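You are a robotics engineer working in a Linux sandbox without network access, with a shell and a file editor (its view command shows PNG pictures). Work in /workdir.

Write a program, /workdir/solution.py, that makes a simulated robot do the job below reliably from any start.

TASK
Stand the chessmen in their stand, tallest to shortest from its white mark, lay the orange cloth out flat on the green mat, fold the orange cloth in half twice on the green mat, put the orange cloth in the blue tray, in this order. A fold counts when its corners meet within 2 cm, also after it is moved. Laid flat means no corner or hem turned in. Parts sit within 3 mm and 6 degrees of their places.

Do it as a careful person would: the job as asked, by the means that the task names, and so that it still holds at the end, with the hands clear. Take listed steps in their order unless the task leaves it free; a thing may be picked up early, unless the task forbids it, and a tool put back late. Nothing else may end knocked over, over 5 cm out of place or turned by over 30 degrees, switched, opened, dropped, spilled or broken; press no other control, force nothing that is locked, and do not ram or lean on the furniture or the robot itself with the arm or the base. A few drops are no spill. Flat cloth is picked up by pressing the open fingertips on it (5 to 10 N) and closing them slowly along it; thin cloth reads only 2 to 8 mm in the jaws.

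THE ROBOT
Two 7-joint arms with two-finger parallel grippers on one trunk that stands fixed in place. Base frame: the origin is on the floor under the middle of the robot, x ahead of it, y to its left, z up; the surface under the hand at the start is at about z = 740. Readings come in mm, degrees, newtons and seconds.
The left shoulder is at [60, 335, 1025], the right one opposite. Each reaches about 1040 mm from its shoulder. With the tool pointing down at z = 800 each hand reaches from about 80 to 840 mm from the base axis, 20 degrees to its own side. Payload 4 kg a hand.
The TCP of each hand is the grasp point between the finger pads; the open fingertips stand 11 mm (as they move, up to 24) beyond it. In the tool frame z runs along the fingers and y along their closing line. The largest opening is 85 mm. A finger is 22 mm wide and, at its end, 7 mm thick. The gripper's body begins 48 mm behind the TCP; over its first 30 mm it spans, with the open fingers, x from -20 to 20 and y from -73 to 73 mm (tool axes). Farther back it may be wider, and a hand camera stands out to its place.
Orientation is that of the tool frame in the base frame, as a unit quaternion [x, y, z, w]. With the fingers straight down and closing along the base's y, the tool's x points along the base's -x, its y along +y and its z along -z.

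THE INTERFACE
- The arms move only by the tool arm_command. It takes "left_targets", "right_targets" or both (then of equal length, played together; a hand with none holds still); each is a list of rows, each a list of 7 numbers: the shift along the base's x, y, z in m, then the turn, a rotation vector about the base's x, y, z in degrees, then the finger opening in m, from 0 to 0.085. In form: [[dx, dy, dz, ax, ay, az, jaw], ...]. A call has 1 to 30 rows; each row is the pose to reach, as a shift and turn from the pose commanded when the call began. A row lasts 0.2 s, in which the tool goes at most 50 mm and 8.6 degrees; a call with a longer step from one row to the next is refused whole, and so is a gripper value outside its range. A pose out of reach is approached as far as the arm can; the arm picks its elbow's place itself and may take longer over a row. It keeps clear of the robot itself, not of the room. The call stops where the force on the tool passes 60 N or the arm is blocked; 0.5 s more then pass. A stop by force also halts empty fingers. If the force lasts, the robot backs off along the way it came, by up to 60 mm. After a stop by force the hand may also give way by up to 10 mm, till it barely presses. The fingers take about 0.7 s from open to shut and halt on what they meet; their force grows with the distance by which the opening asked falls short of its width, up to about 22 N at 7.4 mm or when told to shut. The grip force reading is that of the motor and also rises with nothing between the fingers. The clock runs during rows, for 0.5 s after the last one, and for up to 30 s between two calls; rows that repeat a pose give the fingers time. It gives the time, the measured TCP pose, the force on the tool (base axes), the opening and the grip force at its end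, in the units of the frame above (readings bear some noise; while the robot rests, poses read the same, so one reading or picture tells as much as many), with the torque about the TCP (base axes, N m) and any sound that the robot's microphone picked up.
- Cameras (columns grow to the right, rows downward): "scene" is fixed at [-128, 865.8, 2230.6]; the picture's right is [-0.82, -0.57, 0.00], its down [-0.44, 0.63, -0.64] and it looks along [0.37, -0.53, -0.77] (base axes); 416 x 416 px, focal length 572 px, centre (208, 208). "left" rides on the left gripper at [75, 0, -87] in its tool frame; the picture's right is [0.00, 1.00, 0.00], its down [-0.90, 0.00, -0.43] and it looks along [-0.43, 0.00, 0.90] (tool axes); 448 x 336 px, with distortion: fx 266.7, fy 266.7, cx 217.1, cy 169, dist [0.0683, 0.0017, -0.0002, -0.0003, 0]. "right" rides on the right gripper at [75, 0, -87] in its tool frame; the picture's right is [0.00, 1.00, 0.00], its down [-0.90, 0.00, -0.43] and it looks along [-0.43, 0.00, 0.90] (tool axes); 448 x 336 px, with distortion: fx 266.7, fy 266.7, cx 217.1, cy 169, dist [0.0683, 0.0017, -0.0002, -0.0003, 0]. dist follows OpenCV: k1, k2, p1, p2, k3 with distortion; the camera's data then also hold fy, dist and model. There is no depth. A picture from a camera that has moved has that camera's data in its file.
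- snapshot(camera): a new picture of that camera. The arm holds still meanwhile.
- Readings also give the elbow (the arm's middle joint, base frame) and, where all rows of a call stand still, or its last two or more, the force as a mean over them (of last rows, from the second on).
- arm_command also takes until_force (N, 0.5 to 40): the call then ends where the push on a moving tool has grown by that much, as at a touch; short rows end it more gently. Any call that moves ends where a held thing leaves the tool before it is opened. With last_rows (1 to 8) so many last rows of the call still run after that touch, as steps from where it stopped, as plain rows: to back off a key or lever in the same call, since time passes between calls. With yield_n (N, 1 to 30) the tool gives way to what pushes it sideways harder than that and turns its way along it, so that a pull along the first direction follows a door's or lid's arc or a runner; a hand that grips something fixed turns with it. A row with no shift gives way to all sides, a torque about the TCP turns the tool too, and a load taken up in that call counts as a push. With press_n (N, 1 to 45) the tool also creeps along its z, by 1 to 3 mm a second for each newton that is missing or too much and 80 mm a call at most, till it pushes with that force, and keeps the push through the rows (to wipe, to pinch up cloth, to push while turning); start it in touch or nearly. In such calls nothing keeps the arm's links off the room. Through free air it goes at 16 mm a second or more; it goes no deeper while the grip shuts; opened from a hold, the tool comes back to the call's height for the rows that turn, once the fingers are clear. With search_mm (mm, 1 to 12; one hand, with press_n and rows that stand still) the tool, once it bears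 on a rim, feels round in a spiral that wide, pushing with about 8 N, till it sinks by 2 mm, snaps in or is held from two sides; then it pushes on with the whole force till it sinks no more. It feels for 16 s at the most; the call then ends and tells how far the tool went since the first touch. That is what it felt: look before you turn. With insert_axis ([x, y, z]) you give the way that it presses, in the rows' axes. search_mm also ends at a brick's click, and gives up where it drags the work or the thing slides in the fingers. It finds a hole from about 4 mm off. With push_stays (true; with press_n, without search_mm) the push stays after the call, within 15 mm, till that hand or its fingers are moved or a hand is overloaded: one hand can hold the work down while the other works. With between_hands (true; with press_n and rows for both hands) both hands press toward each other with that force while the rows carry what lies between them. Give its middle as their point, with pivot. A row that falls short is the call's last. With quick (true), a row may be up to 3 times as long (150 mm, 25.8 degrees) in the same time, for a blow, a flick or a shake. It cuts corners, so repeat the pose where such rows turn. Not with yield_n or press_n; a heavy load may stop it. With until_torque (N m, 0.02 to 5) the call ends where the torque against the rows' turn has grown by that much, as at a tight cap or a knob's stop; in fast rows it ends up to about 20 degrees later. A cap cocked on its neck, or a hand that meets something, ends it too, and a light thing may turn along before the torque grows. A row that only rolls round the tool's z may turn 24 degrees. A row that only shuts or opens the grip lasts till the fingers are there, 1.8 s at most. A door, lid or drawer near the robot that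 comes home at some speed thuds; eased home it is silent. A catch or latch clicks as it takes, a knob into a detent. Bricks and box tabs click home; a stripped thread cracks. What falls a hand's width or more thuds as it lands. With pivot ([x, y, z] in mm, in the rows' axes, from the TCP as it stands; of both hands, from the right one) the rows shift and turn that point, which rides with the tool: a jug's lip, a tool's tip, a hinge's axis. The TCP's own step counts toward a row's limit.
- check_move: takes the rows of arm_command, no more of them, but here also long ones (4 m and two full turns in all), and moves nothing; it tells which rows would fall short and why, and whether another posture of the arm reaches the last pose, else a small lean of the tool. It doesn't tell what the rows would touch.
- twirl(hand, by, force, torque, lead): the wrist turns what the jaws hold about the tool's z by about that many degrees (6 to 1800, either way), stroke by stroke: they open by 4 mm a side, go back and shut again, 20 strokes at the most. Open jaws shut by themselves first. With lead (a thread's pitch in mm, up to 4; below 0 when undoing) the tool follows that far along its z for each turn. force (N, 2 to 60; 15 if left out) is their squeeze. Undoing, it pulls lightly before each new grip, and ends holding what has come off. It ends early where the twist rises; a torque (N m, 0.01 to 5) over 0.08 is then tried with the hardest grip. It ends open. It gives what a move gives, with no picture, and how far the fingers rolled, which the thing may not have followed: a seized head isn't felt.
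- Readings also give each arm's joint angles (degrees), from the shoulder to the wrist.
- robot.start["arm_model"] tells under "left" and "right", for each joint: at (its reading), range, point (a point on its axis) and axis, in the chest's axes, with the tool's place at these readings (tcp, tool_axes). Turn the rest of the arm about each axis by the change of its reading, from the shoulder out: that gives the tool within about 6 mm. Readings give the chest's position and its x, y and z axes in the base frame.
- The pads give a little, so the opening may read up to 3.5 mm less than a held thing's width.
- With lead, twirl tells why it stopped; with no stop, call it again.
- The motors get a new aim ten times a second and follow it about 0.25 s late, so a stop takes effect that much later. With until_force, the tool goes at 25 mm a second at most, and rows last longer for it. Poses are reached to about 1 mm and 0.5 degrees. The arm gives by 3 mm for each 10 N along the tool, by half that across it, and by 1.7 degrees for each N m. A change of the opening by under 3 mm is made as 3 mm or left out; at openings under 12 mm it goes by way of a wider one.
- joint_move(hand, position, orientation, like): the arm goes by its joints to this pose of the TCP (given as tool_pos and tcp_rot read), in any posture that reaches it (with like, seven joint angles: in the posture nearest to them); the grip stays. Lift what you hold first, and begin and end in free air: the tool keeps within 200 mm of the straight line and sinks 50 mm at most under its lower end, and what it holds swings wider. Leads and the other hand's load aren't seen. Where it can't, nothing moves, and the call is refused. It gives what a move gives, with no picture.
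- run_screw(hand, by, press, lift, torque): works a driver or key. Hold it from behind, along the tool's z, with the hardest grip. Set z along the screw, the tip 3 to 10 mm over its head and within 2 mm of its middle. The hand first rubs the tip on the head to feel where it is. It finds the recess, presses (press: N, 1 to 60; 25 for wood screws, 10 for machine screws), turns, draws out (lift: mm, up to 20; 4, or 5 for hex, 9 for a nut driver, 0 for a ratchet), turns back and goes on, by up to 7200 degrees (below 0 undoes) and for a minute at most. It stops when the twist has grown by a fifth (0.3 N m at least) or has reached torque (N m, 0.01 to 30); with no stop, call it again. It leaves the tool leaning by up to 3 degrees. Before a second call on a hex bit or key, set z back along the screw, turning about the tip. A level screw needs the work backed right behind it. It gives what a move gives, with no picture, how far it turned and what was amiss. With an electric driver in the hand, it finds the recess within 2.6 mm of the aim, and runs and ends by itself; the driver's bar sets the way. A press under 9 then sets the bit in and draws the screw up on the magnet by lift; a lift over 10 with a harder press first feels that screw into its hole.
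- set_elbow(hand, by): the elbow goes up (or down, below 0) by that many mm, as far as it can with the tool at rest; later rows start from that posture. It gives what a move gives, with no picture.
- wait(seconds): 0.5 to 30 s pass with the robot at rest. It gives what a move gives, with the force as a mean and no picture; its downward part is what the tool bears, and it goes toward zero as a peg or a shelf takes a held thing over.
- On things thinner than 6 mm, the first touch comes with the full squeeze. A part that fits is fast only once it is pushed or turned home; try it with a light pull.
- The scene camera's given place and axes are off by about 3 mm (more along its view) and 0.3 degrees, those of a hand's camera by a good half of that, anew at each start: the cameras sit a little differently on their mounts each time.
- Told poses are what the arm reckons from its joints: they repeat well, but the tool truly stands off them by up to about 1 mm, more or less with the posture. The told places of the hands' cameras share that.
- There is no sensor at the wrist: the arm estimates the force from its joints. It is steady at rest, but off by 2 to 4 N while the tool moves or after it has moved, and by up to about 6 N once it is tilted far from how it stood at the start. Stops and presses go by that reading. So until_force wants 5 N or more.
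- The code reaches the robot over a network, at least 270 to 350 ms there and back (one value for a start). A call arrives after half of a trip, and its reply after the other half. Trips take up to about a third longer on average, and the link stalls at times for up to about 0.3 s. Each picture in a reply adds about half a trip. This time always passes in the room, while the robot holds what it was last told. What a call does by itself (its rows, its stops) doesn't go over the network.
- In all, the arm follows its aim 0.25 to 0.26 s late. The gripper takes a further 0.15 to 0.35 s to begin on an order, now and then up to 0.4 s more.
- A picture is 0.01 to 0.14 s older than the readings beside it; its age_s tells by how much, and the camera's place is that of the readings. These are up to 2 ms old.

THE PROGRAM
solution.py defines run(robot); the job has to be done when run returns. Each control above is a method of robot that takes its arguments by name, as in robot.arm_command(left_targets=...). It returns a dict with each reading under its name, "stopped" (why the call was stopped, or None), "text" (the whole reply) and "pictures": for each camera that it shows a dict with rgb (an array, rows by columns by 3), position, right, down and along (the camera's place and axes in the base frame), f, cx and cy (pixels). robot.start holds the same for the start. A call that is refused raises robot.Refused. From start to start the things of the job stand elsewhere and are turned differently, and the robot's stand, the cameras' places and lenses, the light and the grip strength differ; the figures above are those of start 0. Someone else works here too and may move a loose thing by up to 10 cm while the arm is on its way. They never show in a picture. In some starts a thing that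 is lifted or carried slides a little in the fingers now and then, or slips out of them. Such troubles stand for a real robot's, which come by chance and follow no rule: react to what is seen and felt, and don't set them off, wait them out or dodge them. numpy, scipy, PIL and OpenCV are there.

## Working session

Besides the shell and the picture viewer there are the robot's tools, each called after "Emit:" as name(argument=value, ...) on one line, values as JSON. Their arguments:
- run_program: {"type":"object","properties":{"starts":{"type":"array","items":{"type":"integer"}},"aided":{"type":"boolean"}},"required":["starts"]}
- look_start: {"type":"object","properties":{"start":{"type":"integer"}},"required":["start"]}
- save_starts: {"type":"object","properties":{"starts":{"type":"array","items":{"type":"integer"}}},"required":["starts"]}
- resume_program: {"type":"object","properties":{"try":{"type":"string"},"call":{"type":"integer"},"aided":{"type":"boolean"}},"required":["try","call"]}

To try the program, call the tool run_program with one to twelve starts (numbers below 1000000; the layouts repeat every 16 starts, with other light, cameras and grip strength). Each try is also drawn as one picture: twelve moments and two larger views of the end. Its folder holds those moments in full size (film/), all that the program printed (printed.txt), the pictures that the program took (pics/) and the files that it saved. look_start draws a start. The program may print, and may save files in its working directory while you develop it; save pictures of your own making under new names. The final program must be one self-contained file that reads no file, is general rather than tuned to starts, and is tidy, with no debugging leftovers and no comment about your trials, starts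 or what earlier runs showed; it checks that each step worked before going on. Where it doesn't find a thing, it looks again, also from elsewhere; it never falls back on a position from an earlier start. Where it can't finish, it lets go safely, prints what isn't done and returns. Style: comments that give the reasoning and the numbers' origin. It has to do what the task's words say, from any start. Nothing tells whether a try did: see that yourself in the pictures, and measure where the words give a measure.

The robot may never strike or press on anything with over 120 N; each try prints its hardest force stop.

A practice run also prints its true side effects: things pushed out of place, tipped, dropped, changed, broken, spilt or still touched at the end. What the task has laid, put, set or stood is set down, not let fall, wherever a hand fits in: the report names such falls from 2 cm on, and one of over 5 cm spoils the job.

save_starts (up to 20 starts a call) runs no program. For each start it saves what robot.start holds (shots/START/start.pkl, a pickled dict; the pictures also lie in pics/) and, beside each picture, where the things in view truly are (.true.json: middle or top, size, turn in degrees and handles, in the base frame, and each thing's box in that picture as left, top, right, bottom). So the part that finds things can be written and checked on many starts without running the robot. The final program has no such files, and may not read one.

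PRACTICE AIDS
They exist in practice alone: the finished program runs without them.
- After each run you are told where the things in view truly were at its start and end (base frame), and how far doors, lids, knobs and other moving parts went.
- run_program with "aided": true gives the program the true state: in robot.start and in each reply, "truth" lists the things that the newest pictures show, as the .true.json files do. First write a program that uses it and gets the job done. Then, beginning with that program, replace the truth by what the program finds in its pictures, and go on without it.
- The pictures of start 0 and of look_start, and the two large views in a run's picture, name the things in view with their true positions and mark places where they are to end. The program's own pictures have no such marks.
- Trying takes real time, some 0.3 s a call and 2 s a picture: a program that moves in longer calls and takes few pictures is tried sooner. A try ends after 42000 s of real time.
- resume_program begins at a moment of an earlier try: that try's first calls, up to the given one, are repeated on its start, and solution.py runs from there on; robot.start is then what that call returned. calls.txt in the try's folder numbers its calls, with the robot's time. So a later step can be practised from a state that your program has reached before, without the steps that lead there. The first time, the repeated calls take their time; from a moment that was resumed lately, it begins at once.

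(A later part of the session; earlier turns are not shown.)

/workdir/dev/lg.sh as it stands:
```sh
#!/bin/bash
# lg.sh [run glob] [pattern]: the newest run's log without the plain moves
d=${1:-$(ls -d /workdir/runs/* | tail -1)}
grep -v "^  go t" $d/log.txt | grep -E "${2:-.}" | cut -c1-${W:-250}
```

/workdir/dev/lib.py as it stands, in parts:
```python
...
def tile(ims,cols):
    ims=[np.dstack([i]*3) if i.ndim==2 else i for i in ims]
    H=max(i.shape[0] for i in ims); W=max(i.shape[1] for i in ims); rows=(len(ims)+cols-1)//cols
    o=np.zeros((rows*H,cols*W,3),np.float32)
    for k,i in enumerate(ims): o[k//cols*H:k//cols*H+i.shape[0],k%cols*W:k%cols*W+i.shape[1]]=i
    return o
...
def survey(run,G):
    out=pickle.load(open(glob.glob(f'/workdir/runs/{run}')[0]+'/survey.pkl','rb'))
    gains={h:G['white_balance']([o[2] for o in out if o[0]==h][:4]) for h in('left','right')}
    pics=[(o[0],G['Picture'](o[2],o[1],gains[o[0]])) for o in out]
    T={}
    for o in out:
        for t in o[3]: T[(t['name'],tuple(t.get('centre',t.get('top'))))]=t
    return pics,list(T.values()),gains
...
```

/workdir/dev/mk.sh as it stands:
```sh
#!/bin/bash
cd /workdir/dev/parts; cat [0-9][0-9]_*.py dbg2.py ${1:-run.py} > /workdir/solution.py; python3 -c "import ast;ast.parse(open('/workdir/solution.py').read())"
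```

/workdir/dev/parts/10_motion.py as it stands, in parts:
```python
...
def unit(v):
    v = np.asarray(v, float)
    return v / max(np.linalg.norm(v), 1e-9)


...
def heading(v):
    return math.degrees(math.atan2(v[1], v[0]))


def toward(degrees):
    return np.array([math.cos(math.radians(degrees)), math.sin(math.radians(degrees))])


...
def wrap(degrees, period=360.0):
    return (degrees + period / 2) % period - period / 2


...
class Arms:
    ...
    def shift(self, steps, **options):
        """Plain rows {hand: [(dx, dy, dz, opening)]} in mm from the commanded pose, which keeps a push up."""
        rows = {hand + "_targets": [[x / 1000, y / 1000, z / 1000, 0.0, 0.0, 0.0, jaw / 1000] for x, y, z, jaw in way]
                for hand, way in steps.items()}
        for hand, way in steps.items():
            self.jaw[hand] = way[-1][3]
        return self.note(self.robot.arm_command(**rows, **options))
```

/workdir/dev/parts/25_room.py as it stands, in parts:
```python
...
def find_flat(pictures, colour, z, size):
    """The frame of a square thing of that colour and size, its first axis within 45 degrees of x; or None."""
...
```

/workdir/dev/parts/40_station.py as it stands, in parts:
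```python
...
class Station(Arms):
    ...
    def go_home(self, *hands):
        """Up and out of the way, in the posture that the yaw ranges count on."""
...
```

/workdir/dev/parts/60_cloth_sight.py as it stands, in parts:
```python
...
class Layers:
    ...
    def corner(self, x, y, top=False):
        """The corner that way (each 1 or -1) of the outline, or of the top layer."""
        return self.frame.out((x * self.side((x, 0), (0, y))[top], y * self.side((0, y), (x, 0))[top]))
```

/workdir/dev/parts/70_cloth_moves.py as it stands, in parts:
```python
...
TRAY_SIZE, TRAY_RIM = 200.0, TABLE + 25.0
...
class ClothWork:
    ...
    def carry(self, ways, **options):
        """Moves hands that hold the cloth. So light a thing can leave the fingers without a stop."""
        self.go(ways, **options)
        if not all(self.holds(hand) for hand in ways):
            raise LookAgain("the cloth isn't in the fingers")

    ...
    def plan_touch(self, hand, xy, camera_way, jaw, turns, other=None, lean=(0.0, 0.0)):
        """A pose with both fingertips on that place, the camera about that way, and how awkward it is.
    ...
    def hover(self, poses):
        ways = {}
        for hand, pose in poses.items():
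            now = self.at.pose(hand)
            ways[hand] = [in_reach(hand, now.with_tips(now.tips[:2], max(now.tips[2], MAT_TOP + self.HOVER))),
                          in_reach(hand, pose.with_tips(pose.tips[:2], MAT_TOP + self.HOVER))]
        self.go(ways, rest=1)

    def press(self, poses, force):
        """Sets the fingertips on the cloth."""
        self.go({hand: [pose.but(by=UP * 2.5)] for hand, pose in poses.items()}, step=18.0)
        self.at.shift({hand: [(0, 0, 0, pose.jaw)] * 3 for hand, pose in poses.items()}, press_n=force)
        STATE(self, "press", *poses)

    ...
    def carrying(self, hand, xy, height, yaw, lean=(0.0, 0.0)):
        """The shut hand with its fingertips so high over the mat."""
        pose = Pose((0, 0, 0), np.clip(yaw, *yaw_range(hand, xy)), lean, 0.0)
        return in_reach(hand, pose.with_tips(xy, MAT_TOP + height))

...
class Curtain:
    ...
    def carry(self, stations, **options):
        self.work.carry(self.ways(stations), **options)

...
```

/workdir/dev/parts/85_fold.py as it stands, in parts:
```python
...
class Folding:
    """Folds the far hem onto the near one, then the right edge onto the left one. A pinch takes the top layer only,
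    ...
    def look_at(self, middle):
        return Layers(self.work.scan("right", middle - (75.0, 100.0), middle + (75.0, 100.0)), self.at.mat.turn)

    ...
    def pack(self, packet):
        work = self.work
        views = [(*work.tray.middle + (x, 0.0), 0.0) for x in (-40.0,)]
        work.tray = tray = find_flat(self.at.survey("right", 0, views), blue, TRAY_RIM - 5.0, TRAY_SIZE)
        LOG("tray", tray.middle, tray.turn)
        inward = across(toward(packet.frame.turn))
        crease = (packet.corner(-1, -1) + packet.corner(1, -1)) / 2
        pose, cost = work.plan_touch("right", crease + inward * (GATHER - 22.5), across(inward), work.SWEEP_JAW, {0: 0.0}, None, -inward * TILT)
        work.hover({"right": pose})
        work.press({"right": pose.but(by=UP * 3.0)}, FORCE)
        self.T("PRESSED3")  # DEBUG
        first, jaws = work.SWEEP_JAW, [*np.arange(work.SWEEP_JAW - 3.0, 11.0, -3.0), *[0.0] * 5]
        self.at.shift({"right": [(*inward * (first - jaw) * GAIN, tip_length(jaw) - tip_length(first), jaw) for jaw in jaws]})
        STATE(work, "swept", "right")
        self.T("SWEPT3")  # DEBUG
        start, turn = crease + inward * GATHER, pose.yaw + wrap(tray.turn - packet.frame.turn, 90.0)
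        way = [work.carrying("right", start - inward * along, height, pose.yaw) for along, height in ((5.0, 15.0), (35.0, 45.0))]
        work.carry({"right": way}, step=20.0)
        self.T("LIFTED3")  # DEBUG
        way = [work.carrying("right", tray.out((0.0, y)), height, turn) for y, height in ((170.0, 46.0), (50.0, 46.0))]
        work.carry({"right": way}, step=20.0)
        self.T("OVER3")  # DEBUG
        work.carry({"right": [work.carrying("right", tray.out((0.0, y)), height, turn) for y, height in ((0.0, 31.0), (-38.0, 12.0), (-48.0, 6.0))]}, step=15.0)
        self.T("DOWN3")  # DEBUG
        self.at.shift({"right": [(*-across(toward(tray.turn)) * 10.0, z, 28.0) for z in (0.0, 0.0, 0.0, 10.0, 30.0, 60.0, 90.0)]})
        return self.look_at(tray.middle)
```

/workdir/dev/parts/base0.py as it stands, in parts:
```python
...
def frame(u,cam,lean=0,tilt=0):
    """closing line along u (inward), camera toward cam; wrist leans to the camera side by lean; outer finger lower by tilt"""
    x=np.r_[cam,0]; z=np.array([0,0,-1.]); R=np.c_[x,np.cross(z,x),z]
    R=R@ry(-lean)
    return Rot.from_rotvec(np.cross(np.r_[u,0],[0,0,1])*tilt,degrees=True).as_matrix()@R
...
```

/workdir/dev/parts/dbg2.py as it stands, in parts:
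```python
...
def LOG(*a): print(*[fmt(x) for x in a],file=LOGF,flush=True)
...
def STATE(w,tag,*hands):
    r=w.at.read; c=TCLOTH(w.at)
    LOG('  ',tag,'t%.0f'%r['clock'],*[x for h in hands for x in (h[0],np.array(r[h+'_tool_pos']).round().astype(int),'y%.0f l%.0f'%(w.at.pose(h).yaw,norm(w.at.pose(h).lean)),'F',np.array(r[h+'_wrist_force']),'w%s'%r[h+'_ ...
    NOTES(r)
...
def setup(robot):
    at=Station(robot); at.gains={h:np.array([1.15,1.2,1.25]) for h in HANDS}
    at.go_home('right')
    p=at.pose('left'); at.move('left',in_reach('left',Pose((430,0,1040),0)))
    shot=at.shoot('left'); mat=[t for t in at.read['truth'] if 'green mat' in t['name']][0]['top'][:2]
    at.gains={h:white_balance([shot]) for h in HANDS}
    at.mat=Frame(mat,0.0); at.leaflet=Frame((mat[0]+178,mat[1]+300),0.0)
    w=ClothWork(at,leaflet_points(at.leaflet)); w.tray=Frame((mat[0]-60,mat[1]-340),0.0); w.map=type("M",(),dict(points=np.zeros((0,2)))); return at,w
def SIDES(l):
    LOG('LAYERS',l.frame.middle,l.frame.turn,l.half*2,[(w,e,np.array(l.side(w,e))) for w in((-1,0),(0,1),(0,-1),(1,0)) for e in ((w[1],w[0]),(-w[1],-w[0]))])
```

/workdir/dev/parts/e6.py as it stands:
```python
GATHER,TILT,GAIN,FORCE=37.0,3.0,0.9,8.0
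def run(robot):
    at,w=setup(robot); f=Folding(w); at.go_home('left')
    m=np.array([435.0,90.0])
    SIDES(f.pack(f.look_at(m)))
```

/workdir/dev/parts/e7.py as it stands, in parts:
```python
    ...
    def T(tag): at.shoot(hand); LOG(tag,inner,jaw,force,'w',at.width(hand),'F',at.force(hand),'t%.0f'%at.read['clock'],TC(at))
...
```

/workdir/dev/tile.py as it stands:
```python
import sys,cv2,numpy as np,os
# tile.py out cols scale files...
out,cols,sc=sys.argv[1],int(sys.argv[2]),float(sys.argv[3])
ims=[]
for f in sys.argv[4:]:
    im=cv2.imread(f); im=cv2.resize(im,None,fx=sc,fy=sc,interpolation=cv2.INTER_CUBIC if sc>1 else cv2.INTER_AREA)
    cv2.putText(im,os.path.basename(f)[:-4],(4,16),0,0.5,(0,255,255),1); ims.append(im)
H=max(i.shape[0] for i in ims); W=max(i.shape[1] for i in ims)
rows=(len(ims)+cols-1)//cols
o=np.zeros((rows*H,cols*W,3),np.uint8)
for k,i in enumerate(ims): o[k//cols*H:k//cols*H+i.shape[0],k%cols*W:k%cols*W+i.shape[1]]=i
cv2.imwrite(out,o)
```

```bash
cd /workdir && W=300 dev/lg.sh "" "^[A-Za-z]|swept"; ls runs/052_start2 runs/052_start2/pics | head -60
```

```text
MAP 1 scan t433 open 0.26 [[[362 161] 0.99 F e1]] | [[[370 168 747] [362 165 745] [364 161 751] [363 161 749]] 776.00 0.26]
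tray [432. -342.] 4.20
PRESSED3 [[[370 168 747] [362 165 745] [364 161 751] [363 161 749]] top 776.00 max 9.90 pairs 8.54 [[8 3 2] [0 0 0] [2 -4 6] [1 -4 4]]]
  swept t450 r [436 72 772] y-1 l3 F [-1.4 0.3 6.5] w2.4
SWEPT3 [[[363 183 747] [353 174 745] [355 171 749] [358 177 750]] top 779.00 max 14.42 pairs 7.81 [[10 9 2] [0 0 0] [2 -3 4] [5 3 5]]]
LIFTED3 [[[380 137 747] [370 135 745] [368 120 750] [376 130 752]] top 811.00 max 20.81 pairs 12.81 [[10 2 2] [0 0 0] [-2 -15 5] [6 -5 7]]]
OVER3 [[[372 -172 743] [363 -171 741] [354 -197 743] [369 -177 747]] top 813.00 max 30.81 pairs 25.00 [[9 -1 2] [0 0 0] [-9 -26 2] [6 -6 6]]]
DOWN3 [[[392 -250 759] [383 -247 767] [375 -274 749] [392 -256 758]] top 779.00 max 29.41 pairs 24.76 [[17 24 10] [8 27 18] [0 0 0] [17 18 9]]]
MAP 2 scan t465 open 0.28 [[[382 -240] 0.99 F e7] [[370 -277] 0.49  e4] [[384 -243] 0.44 F e4] [[384 -291] 0.29  e18] [[395 -250] 0.27  e4]] | [[[392 -253 753] [383 -247 760] [374 -276 749] [393 -259 754]] 783.00 0.27]
LAYERS [445.9 -330.4] -5.89 [156.4 164.5] [[[-1 0] [0 -1] [74.7 73.2]] [[-1 0] [0 1] [75.2 76.2]] [[0 1] [1 0] [73.8 48.3]] [[0 1] [-1 0] [81.8 46.3]] [[0 -1] [-1 0] [82.3 nan]] [[0 -1] [1 0] [81.8 nan]] [[1 0] [0 1] [75.7 nan]] [[1 0] [0 -1] [76.7 nan]]]
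runs/052_start2:
calls.txt
film
film.png
log.txt
map_001_scan.jpg
map_001_scan.pkl
map_002_scan.jpg
map_002_scan.pkl
pics
printed.txt
solution.py

runs/052_start2/pics:
248_right.json
248_right.png
252_left.json
252_left.png
256_right.json
256_right.png
258_right.json
258_right.png
262_right.json
262_right.png
264_right.json
264_right.png
267_right.json
267_right.png
269_right.json
269_right.png
271_right.json
271_right.png
274_right.json
274_right.png
```

```bash
cd /workdir && python3 dev/tile.py dev/v.png 4 0.8 runs/052_start2/pics/2{56,62,64,67,69,71,74}_right.png runs/052_start2/map_002_scan.jpg
```

```text
(no output)
```

View /workdir/dev/v.png

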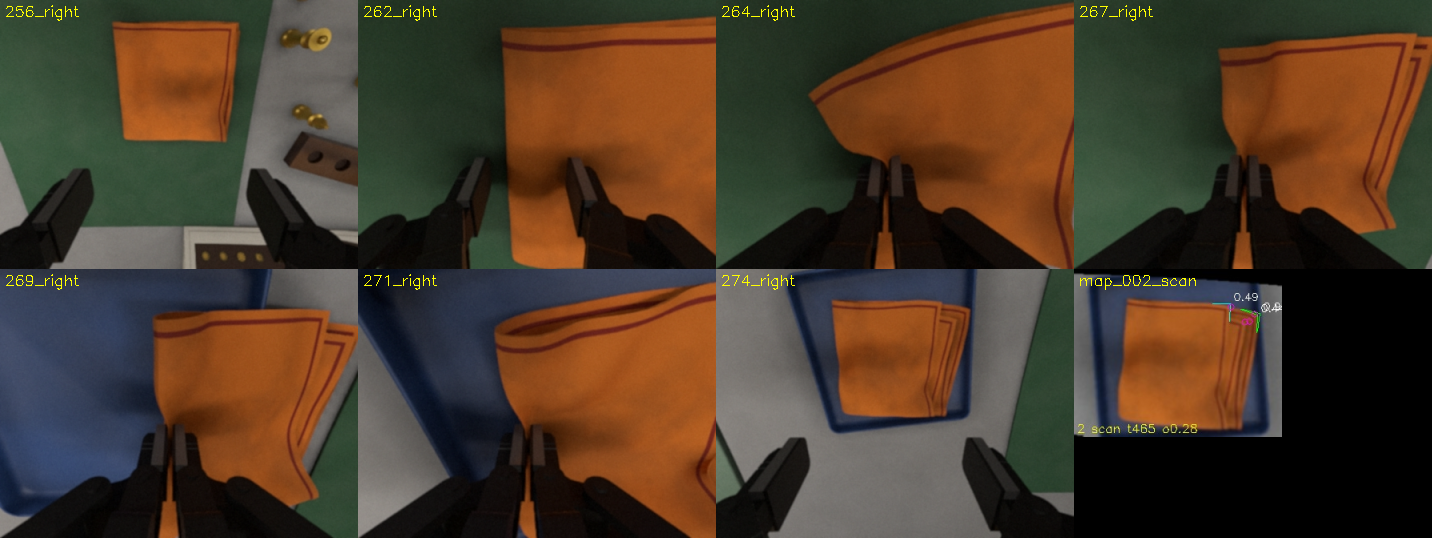

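```bash
cd /workdir && cat dev/parts/e7.py && cat > dev/parts/e8.py <<'EOF'
CORNER,DEPTH,JAW,HEIGHT=(-1,1),22.0,72.0,200.0
def run(robot):
    at,w=setup(robot); f=Folding(w); at.go_home('left')
    m=np.array([435.0,90.0])
    p=f.look_at(m)
    w.tray=tray=find_flat(at.survey("right",0,[(*w.tray.middle+(-40,0),0.0)]),blue,TRAY_RIM-5.0,TRAY_SIZE)
    tip=p.corner(*CORNER); inward=unit(p.frame.middle-tip)
    pose,cost=w.plan_touch('right',tip+inward*DEPTH,inward,JAW,{0:0.0,180:0.5})
    LOG('pose',pose.yaw,cost,tip)
    w.hover({'right':pose})
    w.press({'right':pose},7.0); f.T('PRESSED')
    jaws=[*np.arange(JAW-6.0,11.0,-6.0),0,0,0]
    at.shift({'right':[(0,0,0,j) for j in jaws]},press_n=7.0)
    STATE(w,'swept','right'); f.T('SWEPT')
    s=tip+inward*DEPTH
    w.carry({'right':[w.carrying('right',s+inward*a,h,pose.yaw) for a,h in ((3,15),(25,70),(70,130))]},step=20.0)
    f.T('LIFT1')
    w.carry({'right':[w.carrying('right',s+inward*a,h,pose.yaw) for a,h in ((130,180),(160,HEIGHT+35))]},step=25.0)
    f.T('LIFT2')
    # lay along the tray's diagonal nearest to the present one
    turn=wrap(tray.turn-p.frame.turn,90.0); d=toward(heading(-inward)+turn); yaw=pose.yaw+turn
    w.carry({'right':[w.carrying('right',tray.middle-d*85,HEIGHT+35,yaw)]},step=30.0,rest=3); f.T('OVER')
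    w.carry({'right':[w.carrying('right',tray.middle+d*a,h,yaw) for a,h in ((-85,HEIGHT-10),(-50,165),(0,125))]},step=20.0); f.T('HALF')
    w.carry({'right':[w.carrying('right',tray.middle+d*a,h,yaw) for a,h in ((50,70),(78,25),(83,8))]},step=20.0); f.T('DOWN')
    at.shift({"right":[(0,0,z,45.0) for z in (0,0,0,10,30,60,90)]})
    SIDES(f.look_at(tray.middle))
EOF
bash dev/mk.sh e8.py
```

```text
def trial(at,w,hand,tip,inner,jaw,force,side):
    def T(tag): at.shoot(hand); LOG(tag,inner,jaw,force,'w',at.width(hand),'F',at.force(hand),'t%.0f'%at.read['clock'],TC(at))
    inw=np.array([0.0,-side]); u=np.array([1.0,0.0])
    pose,c=w.plan_touch(hand,tip+u*22+inw*(inner-jaw/2),u,jaw,{0:0.0,180:0.0},at.home(OTHER[hand]))
    w.hover({hand:pose}); w.press({hand:pose.but(by=UP*2)},force); T('press')
    jaws=[*np.arange(jaw,11.0,-3.0),4.0,4.0,4.0,4.0,4.0]
    at.shift({hand:[(*inw*(jaw-a)/2,tip_length(a)-tip_length(jaw),b*(b>4)) for a,b in zip(jaws,jaws[1:])]})
    T('shut')
    at.shift({hand:[(*inw*z*0.8,z,0.0) for z in (3,3,8,16,28,45,60,75,75)]}); T('LIFTED')
    at.shift({hand:[(*-inw*z*0.8,-z,0.0) for z in (20,40,60,66,66)]+[(*-inw*70,-66,45.0)]*3+[(*-inw*80,z,45.0) for z in (-40,0,20)]}); T('down')
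    at.go_home(hand)
def run(robot):
    at,w=setup(robot); at.go_home('left')
    trial(at,w,'right',np.array([384.0,-133.0]),*RIGHT,-1)
    trial(at,w,'left',np.array([381.0,160.0]),*LEFT,1)
RIGHT,LEFT=(52.0,46.0,14.0),(60.0,52.0,20.0)
```

Emit:
resume_program(try="051_start2", call=204, aided=true)

```text
start 2: the program ran to its end; ended at 484 s after 30 calls; force stops 0; side effects: none; picture: runs/053_start2/film.png
truly, at the start (base frame, mm): walnut display stand middle [564.0, 392.0, 750.0], turned -107.0 degrees; brass king middle [429.0, 331.0, 780.0], turned -112.0 degrees; brass queen middle [379.0, 227.0, 775.0], turned -27.0 degrees; brass bishop middle [470.0, 264.0, 770.0], turned 26.0 degrees; brass rook middle [381.0, 334.0, 765.0], turned -32.0 degrees; brass pawn middle [333.0, 231.0, 761.0], turned 56.0 degrees; brass pawn middle [425.0, 479.0, 761.0], turned -101.0 degrees; orange cloth middle [726.0, -320.0, 758.0], its own corners [[649.0, -272.0, 743.0], [640.0, -360.0, 753.0], [825.0, -323.0, 743.0], [736.0, -219.0, 743.0]], 32% lying open; green mat top [512.0, 20.0, 744.0], turned 90.0 degrees; blue tray top [431.0, -339.0, 744.0], turned 94.0 degrees; blue tray middle [431.0, -339.0, 752.0], turned -86.0 degrees; chessmen leaflet middle [786.0, 320.0, 873.0], turned -90.0 degrees
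truly, at the end (base frame, mm): walnut display stand middle [564.0, 392.0, 750.0], turned -107.0 degrees; brass king middle [429.0, 331.0, 780.0], turned -112.0 degrees; brass queen middle [379.0, 227.0, 775.0], turned -27.0 degrees; brass bishop middle [470.0, 264.0, 770.0], turned 26.0 degrees; brass rook middle [381.0, 334.0, 765.0], turned -32.0 degrees; brass pawn middle [333.0, 231.0, 761.0], turned 56.0 degrees; brass pawn middle [425.0, 479.0, 761.0], turned -101.0 degrees; orange cloth middle [436.0, -333.0, 760.0], its own corners [[370.0, -285.0, 745.0], [367.0, -290.0, 745.0], [363.0, -279.0, 765.0], [362.0, -276.0, 764.0]], 21% lying open; green mat top [512.0, 20.0, 744.0], turned 90.0 degrees; blue tray top [431.0, -339.0, 744.0], turned 94.0 degrees; blue tray middle [431.0, -339.0, 752.0], turned -86.0 degrees
```

```bash
cd /workdir && cat > dev/last.sh <<'EOF'
#!/bin/bash
# the newest run's log and its right-hand pictures from the n-th on
cd /workdir; d=$(ls -d runs/* | tail -1)
W=${W:-230} dev/lg.sh "" "${2:-^[A-Za-z]|swept}" | grep -v "^LAYERS"
python3 dev/tile.py dev/v.png ${C:-5} ${S:-0.62} $(ls $d/pics/*.png | tail -n +${1:-1}) $(ls $d/map_*.jpg | tail -1)
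EOF
chmod +x dev/last.sh; dev/last.sh 5
```

```text
MAP 1 scan t432 open 0.26 [[[362 161] 0.99 F e1]] | [[[370 168 747] [362 165 745] [364 161 751] [363 161 749]] 776.00 0.26]
pose -224.45 0.00 [360. 166.7]
PRESSED [[[370 168 747] [362 165 745] [364 161 751] [363 161 749]] top 776.00 max 9.90 pairs 8.54 [[8 3 2] [0 0 0] [2 -4 6] [1 -4 4]]]
  swept t455 r [376 152 768] y-225 l0 F [-0.9 -0.1 6.8] w3.9
SWEPT [[[373 156 751] [370 155 745] [372 155 780] [374 155 775]] top 788.00 max 4.00 pairs 2.00 [[3 1 6] [0 0 0] [2 0 35] [4 0 30]]]
LIFT1 [[[423 106 880] [421 106 873] [422 105 908] [424 105 904]] top 916.00 max 3.16 pairs 1.41 [[2 0 7] [0 0 0] [1 -1 35] [3 -1 31]]]
LIFT2 [[[487 43 985] [485 43 978] [486 42 1013] [488 43 1009]] top 1021.00 max 3.00 pairs 1.41 [[2 0 7] [0 0 0] [1 -1 35] [3 0 31]]]
OVER [[[493 -391 986] [491 -391 979] [492 -392 1015] [494 -391 1010]] top 1023.00 max 3.00 pairs 1.41 [[2 0 7] [0 0 0] [1 -1 36] [3 0 31]]]
HALF [[[428 -339 876] [426 -339 869] [427 -340 905] [429 -339 900]] top 913.00 max 3.00 pairs 1.41 [[2 0 7] [0 0 0] [1 -1 36] [3 0 31]]]
DOWN [[[363 -286 759] [362 -286 752] [363 -286 788] [364 -286 783]] top 797.00 max 2.00 pairs 1.00 [[1 0 7] [0 0 0] [1 0 36] [2 0 31]]]
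MAP 2 scan t483 open 0.21 [[[360 -277] 0.99 F e2]] | [[[370 -285 745] [367 -290 745] [363 -279 765] [362 -276 764]] 789.00 0.21]
```

View /workdir/dev/v.png

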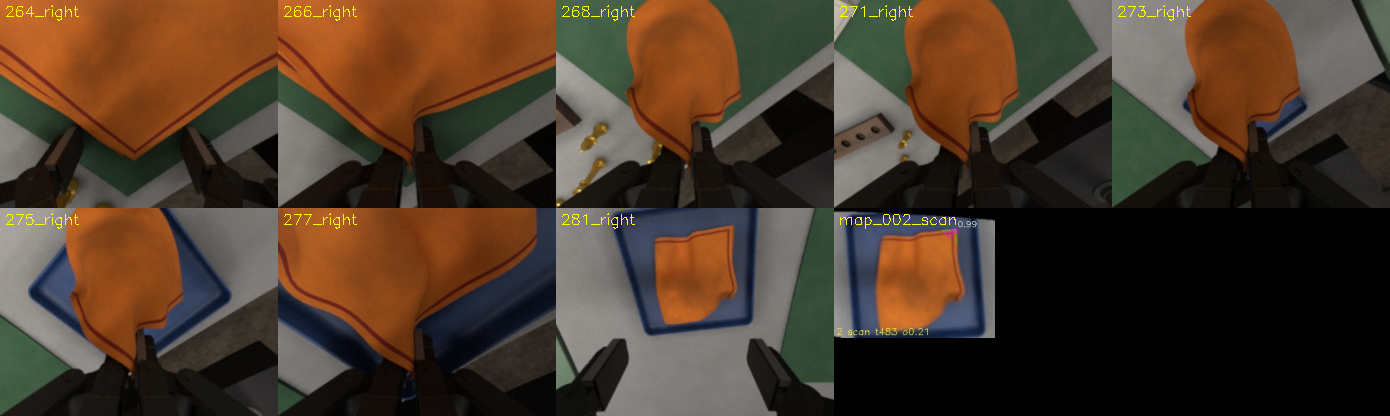

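```bash
cd /workdir && sed -i 's/^GATHER,TILT,GAIN,FORCE=.*/GATHER,TILT,GAIN,FORCE=30.0,12.0,0.55,10.0/' dev/parts/e6.py && sed -i 's/((0.0, 31.0), (-38.0, 12.0), (-48.0, 6.0))/((0.0, 36.0), (-45.0, 18.0), (-58.0, 6.0))/' dev/parts/85_fold.py && bash dev/mk.sh e6.py
```

```text
(no output)
```

Emit:
resume_program(try="051_start2", call=204, aided=true)

```text
start 2: the program ran to its end; ended at 463 s after 24 calls; force stops 0; side effects: none; picture: runs/054_start2/film.png
truly, at the start (base frame, mm): walnut display stand middle [564.0, 392.0, 750.0], turned -107.0 degrees; brass king middle [429.0, 331.0, 780.0], turned -112.0 degrees; brass queen middle [379.0, 227.0, 775.0], turned -27.0 degrees; brass bishop middle [470.0, 264.0, 770.0], turned 26.0 degrees; brass rook middle [381.0, 334.0, 765.0], turned -32.0 degrees; brass pawn middle [333.0, 231.0, 761.0], turned 56.0 degrees; brass pawn middle [425.0, 479.0, 761.0], turned -101.0 degrees; orange cloth middle [726.0, -320.0, 758.0], its own corners [[649.0, -272.0, 743.0], [640.0, -360.0, 753.0], [825.0, -323.0, 743.0], [736.0, -219.0, 743.0]], 32% lying open; green mat top [512.0, 20.0, 744.0], turned 90.0 degrees; blue tray top [431.0, -339.0, 744.0], turned 94.0 degrees; blue tray middle [431.0, -339.0, 752.0], turned -86.0 degrees; chessmen leaflet middle [786.0, 320.0, 873.0], turned -90.0 degrees
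truly, at the end (base frame, mm): walnut display stand middle [564.0, 392.0, 750.0], turned -107.0 degrees; brass king middle [429.0, 331.0, 780.0], turned -112.0 degrees; brass queen middle [379.0, 227.0, 775.0], turned -27.0 degrees; brass bishop middle [470.0, 264.0, 770.0], turned 26.0 degrees; brass rook middle [381.0, 334.0, 765.0], turned -32.0 degrees; brass pawn middle [333.0, 231.0, 761.0], turned 56.0 degrees; brass pawn middle [425.0, 479.0, 761.0], turned -101.0 degrees; orange cloth middle [437.0, -333.0, 749.0], its own corners [[382.0, -250.0, 747.0], [373.0, -252.0, 745.0], [363.0, -285.0, 750.0], [383.0, -255.0, 756.0]], 28% lying open; green mat top [512.0, 20.0, 744.0], turned 90.0 degrees; blue tray top [431.0, -341.0, 744.0], turned 94.0 degrees; blue tray middle [431.0, -341.0, 752.0], turned -86.0 degrees
```

```bash
cd /workdir && dev/last.sh 5
```

```text
MAP 1 scan t432 open 0.26 [[[362 162] 0.99 F e1]] | [[[370 168 747] [362 165 745] [364 161 751] [363 161 749]] 776.00 0.26]
tray [431.5 -342. ] 4.40
PRESSED3 [[[370 168 747] [362 165 745] [364 161 751] [363 161 749]] top 776.00 max 9.90 pairs 8.54 [[8 3 2] [0 0 0] [2 -4 6] [1 -4 4]]]
  swept t447 r [437 45 773] y-1 l12 F [0.3 -0.5 4.4] w2.7
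SWEPT3 [[[368 175 747] [360 172 745] [353 151 749] [363 169 755]] top 780.00 max 28.30 pairs 20.59 [[8 3 2] [0 0 0] [-7 -21 4] [3 -3 10]]]
LIFTED3 [[[369 146 747] [361 142 745] [357 114 750] [368 138 754]] top 802.00 max 34.18 pairs 26.40 [[8 4 2] [0 0 0] [-4 -28 5] [7 -4 9]]]
OVER3 [[[351 -163 743] [342 -168 741] [341 -197 746] [350 -170 750]] top 803.00 max 35.44 pairs 28.46 [[9 5 2] [0 0 0] [-1 -29 5] [8 -2 9]]]
DOWN3 [[[381 -247 747] [372 -249 745] [367 -283 750] [382 -253 757]] top 788.00 max 38.63 pairs 33.54 [[9 2 2] [0 0 0] [-5 -34 5] [10 -4 12]]]
MAP 2 scan t462 open 0.28 [[[361 -285] 0.50  e2] [[383 -252] 0.50  e2] [[368 -295] 0.41  e11] [[507 -283] 0.40  e127] [[513 -278] 0.24  e132]] | [[[382 -250 747] [373 -252 745] [363 -285 750] [383 -255 756]] 783.00 0.28]
```

View /workdir/dev/v.png

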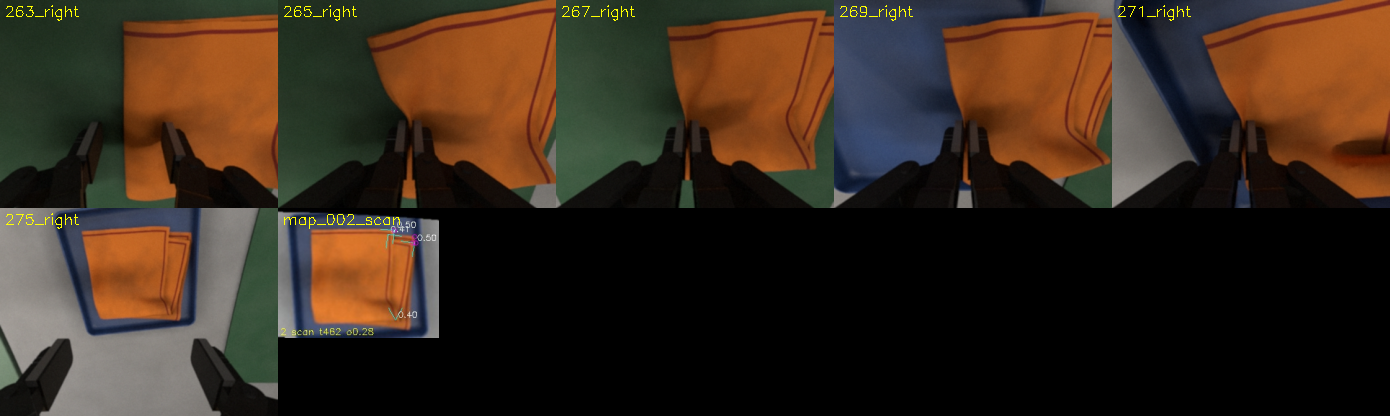

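```bash
cd /workdir && cat dev/o2.py; cat dev/lib.py | head -30; cat dev/parts/20_camera.py; ls runs/0{39,4,5}*/map*.pkl | wc -l
```

```text
import sys,glob,time; sys.path.insert(0,'dev'); from lib import *
G=build(); ims=[]
for a in sys.argv[1:]:
    run,n=a.split(':'); m,d=loadmap(f'runs/{run}/map_%03d_scan.pkl'%int(n),G); t=time.time(); o=G['Outline'](m); st=o.stretches(150.)
    im=draw_outline(m,o); px=lambda p:tuple(int(round(v)) for v in (np.array(p[:2])-m.grid.low)[::-1])
    for i,j,me in st:
        cv2.line(im,px(o.points[i]+o.inward[i]*15),px(o.points[j]+o.inward[j]*15),(0,0,255),2); cv2.putText(im,'%d'%me,px((o.points[i]+o.points[j])/2+o.inward[i]*30),0,0.6,(255,255,255),2)
    print(a,'%.1fs'%(time.time()-t),m.cut_off,np.round(o.to_corner[[k for s in st for k in s[:2]]])); ims.append(cv2.resize(im,None,fx=.65,fy=.65,interpolation=cv2.INTER_AREA))
save('dev/v.png',tile(ims,6))
import json,glob,sys,os,pickle,re
import numpy as np, cv2
def build(*names):
    src=''.join(open(f).read() for f in sorted(glob.glob('/workdir/dev/parts/[0-9][0-9]_*.py')) if not names or os.path.basename(f)[:2] in names)
    g={'LOG':lambda *a:print(*a,end=' '),'TRUE':lambda *a:None}; exec(compile(src,'parts','exec'),g); return g
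def shot(f):
    f=f.rsplit('.',1)[0] if f.endswith(('.png','.json')) else f
    d=json.load(open(f+'.json')); d['rgb']=cv2.imread(f+'.png')[:,:,::-1].copy(); return d
def save(f,rgb): cv2.imwrite(f,np.clip(rgb,0,255).astype(np.uint8)[:,:,::-1] if rgb.ndim==3 else np.clip(rgb,0,255).astype(np.uint8))
def tile(ims,cols):
    ims=[np.dstack([i]*3) if i.ndim==2 else i for i in ims]
    H=max(i.shape[0] for i in ims); W=max(i.shape[1] for i in ims); rows=(len(ims)+cols-1)//cols
    o=np.zeros((rows*H,cols*W,3),np.float32)
    for k,i in enumerate(ims): o[k//cols*H:k//cols*H+i.shape[0],k%cols*W:k%cols*W+i.shape[1]]=i
    return o
np.set_printoptions(precision=1,suppress=True,linewidth=200)
def survey(run,G):
    out=pickle.load(open(glob.glob(f'/workdir/runs/{run}')[0]+'/survey.pkl','rb'))
    gains={h:G['white_balance']([o[2] for o in out if o[0]==h][:4]) for h in('left','right')}
    pics=[(o[0],G['Picture'](o[2],o[1],gains[o[0]])) for o in out]
    T={}
    for o in out:
        for t in o[3]: T[(t['name'],tuple(t.get('centre',t.get('top'))))]=t
    return pics,list(T.values()),gains
def up(im): return np.ascontiguousarray(im[::-1,::-1])
def draw(m,cs=None,truth=None,G=None):
    a=np.ascontiguousarray(m.rgb.copy()); b=np.dstack([m.stripe*255]*3).astype(np.float32); b[...,2]=np.maximum(b[...,2],m.cloth*90); b=np.ascontiguousarray(b)
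    px=lambda p:tuple(int(round(v)) for v in (np.array(p[:2])-m.grid.low)[::-1])
    for c in (m.corners() if cs is None else cs):
        col=(0,255,0) if c.free else (0,255,255)


# ---- Pictures

class Picture:
    """A hand camera's picture, white balanced, with the geometry that links its pixels to the base frame."""

    def __init__(self, shot, jaw, gains=(1.0, 1.0, 1.0)):
        self.rgb = np.asarray(shot["rgb"], np.float32) * np.float32(gains)
        self.position = np.array(shot["position"], float)
        self.axes = np.array([shot["right"], shot["down"], shot["along"]], float).T
        self.focus = np.array([shot["f"], shot.get("fy", shot["f"])], float)
        self.centre = np.array([shot["cx"], shot["cy"]], float)
        self.dist = np.array(shot.get("dist", np.zeros(5)), float)
        self.free = self.past_fingers(jaw)
        self.soft = cv2.GaussianBlur(self.rgb, (0, 0), 0.7)        # takes the grain out of colour ratios
        glare = ramp((self.soft / np.float32(gains))[..., :2].min(axis=-1), 228, 245)
        self.brass = np.maximum(brass(self.soft), glare)            # only brass mirrors the lamp so brightly

    def past_fingers(self, jaw):
        """1 where the gripper doesn't hide the view. The outline is the finger's, its links' and the body's."""
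        free = np.ones(self.rgb.shape[:2], np.uint8)
        tip, half = tip_length(jaw), jaw / 2
        for side in (-1, 1):
            finger = [(13, half - 2, tip + 3), (13, half + 11, tip + 3), (13, half - 2, tip - 40),
                      (15, half + 24, tip - 36)]
            links = [(15, half - 2, tip - 34), (21, half + 28, tip - 28), (21, 12, -55), (21, 75, -46), (21, 75, -55)]
            for part in (finger, links):
                points = np.array([(sign * x, side * y, z) for x, y, z in part for sign in (-1, 1)])
                outline = self.project((points - CAMERA_AT) @ CAMERA_AXES)
                cv2.fillConvexPoly(free, cv2.convexHull(np.round(outline).astype(np.int32)), 0)
        free[[0, -1], :], free[:, [0, -1]] = 0, 0
        return free.astype(np.float32)

    def project(self, local):
        depth = np.maximum(local[..., 2], 1e-3)
        x, y = np.clip(local[..., 0] / depth, -2.0, 2.0), np.clip(local[..., 1] / depth, -2.0, 2.0)
        k1, k2, p1, p2, k3 = self.dist
        r2 = np.minimum(x * x + y * y, 1.5)         # the lens model holds only as far as the picture goes
        radial = 1.0 + r2 * (k1 + r2 * (k2 + r2 * k3))
        bent = np.stack([x * radial + 2 * p1 * x * y + p2 * (r2 + 2 * x * x),
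                         y * radial + 2 * p2 * x * y + p1 * (r2 + 2 * y * y)], axis=-1)
        return np.where(local[..., 2:] > 1.0, bent * self.focus + self.centre, -1e4)

    def pixels(self, points):
        """Columns and rows of points (..., 3); far off the picture for those behind the camera."""
        return self.project((np.asarray(points, float) - self.position) @ self.axes)

    def rays(self, pixels):
        lens = np.array([[self.focus[0], 0, self.centre[0]], [0, self.focus[1], self.centre[1]], [0, 0, 1]])
        flat = cv2.undistortPoints(np.asarray(pixels, float).reshape(-1, 1, 2), lens, self.dist).reshape(-1, 2)
        return (np.column_stack([flat, np.ones(len(flat))]) @ self.axes.T).reshape(np.shape(pixels)[:-1] + (3,))

    def sample(self, points, *images):
        """Images of this picture's size, read at points (rows, columns, 3); 0 off the picture."""
        at = self.pixels(points).astype(np.float32)
        return [cv2.remap(np.asarray(image, np.float32), at, None, cv2.INTER_LINEAR) for image in images]


def white_balance(shots):
    """Gains that turn the bare table, the commonest near-grey in wide views, to a grey of 130."""
    colours = np.concatenate([cv2.blur(np.asarray(shot["rgb"], np.float32), (5, 5))[:190:3, ::3].reshape(-1, 3)
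                              for shot in shots]) + 1.0
    # The gripper and the floor are dark, and no colour cast is as green as the mat.
    colours = colours[(colours.min(axis=1) > 45) & (colours[:, 1] < 1.14 * colours[:, [0, 2]].max(axis=1))]
    tint = np.log(colours[:, [0, 2]] / colours[:, [1]])
    counts, reds, blues = np.histogram2d(*tint.T, bins=40, range=[[-0.4, 0.4]] * 2)
    red, blue = np.unravel_index(np.argmax(ndimage.gaussian_filter(counts, 1.0)), counts.shape)
    grey = np.abs(tint - [reds[red] + 0.01, blues[blue] + 0.01]).max(axis=1) < 0.05
    return 130.0 / np.median(colours[grey], axis=0)


def ramp(value, low, high):
    return np.clip((value - low) / (high - low), 0.0, 1.0)


# How much a white balanced colour is that of a thing, from 0 to 1. Each ramp lies midway between the thing's
# own ratio and its neighbours'; the 12 added below keeps the grain of dark places out.

def brass(rgb):
    r, g, b = np.moveaxis(rgb, -1, 0)
    return ramp((np.minimum(r, g) - b) / (np.maximum(r, g) + 12), 0.13, 0.33)


def walnut(rgb):
    r, g, b = np.moveaxis(rgb, -1, 0)
    return ramp((r - g) / (r + 12), 0.04, 0.14) * (1 - ramp(r, 125, 160)) * (1 - ramp((g - b) / (r + 12), 0.22, 0.32))


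def green(rgb):
    r, g, b = np.moveaxis(rgb, -1, 0)
    return ramp((g - np.maximum(r, b)) / (g + 12), 0.08, 0.2) * (1 - ramp(r, 90, 110))


def blue(rgb):
    r, g, b = np.moveaxis(rgb, -1, 0)
    return ramp((b - np.maximum(r, g)) / (b + 12), 0.12, 0.26)


def orange(rgb):
    r, g, b = np.moveaxis(rgb, -1, 0)
    return ramp((r - g) / (r + 12), 0.27, 0.4) * ramp((r - b) / (r + 12), 0.45, 0.6)


class Grid:
    """A map of the table seen from above; its rows go along x and its columns along y."""

    def __init__(self, low, high, step):
        self.low, self.step = np.array(low, float), float(step)
        self.xy = np.moveaxis(np.mgrid[low[0]:high[0]:step, low[1]:high[1]:step], 0, -1).astype(float)

    def at(self, z):
        return np.concatenate([self.xy, np.full(self.xy.shape[:2] + (1,), float(z))], axis=-1)

    def place(self, cells):
        return self.low + np.asarray(cells, float) * self.step

    def mean(self, pictures, colour, z):
        """That colour's share at the height z, over the pictures that see each place."""
        total, seen = 0.0, 1e-3
        for picture in pictures:
            share, free = picture.sample(self.at(z), colour(picture.soft), picture.free)
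            total, seen = total + share * free, seen + free
        return np.float32(total / seen)


def climb(score, start, steps, halvings=3):
    """The values near start with the best score, and that score: steps along each, halved when none helps."""
    best, steps = np.array(start, float), np.array(steps, float)
    top = score(best)
    for _ in range(halvings + 1):
        for _ in range(12):
            tried = [best + sign * step for step in np.diag(steps) for sign in (-1, 1)]
            scores = [score(values) for values in tried]
            if max(scores) <= top:
                break
            best, top = tried[int(np.argmax(scores))], max(scores)
        steps /= 2
    return best, top


class Frame:
    """A middle and a turn on the table."""

    def __init__(self, middle, turn):
        self.middle, self.turn = np.array(middle, float), float(turn)

    def out(self, local):
        """From the frame's axes to the base frame; a height stays as it is."""
        local, u = np.asarray(local, float), toward(self.turn)
        xy = self.middle + local[..., :1] * u + local[..., 1:2] * across(u)
        return np.concatenate([xy, local[..., 2:]], axis=-1)

    def within(self, xy):
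        u = toward(self.turn)
        return (np.asarray(xy, float)[..., :2] - self.middle) @ np.array([u, across(u)]).T


def find_rectangle(share, grid, size, turns):
    """Where a map best shows a rectangle of that size with nothing alike around it, and how well (up to 1)."""
    half = math.ceil((norm(size) / 2 + 30) / grid.step)
    offsets = np.moveaxis(np.mgrid[-half:half + 1, -half:half + 1], 0, -1) * grid.step
    best = (None, -1.0)
    for turn in turns:
        beyond = (np.abs(Frame((0, 0), turn).within(offsets)) - np.array(size) / 2).max(axis=-1)
        inner, outer = 1 - ramp(beyond, -4, 1), ramp(beyond, -1, 4) * (beyond < 16)
        match = cv2.filter2D(share, -1, np.float32(inner / inner.sum() - outer / outer.sum()),
                             borderType=cv2.BORDER_CONSTANT)
        cell = np.unravel_index(np.argmax(match), match.shape)
        if match[cell] > best[1]:
            best = (Frame(grid.place(cell), turn), float(match[cell]))
    return best
23
```

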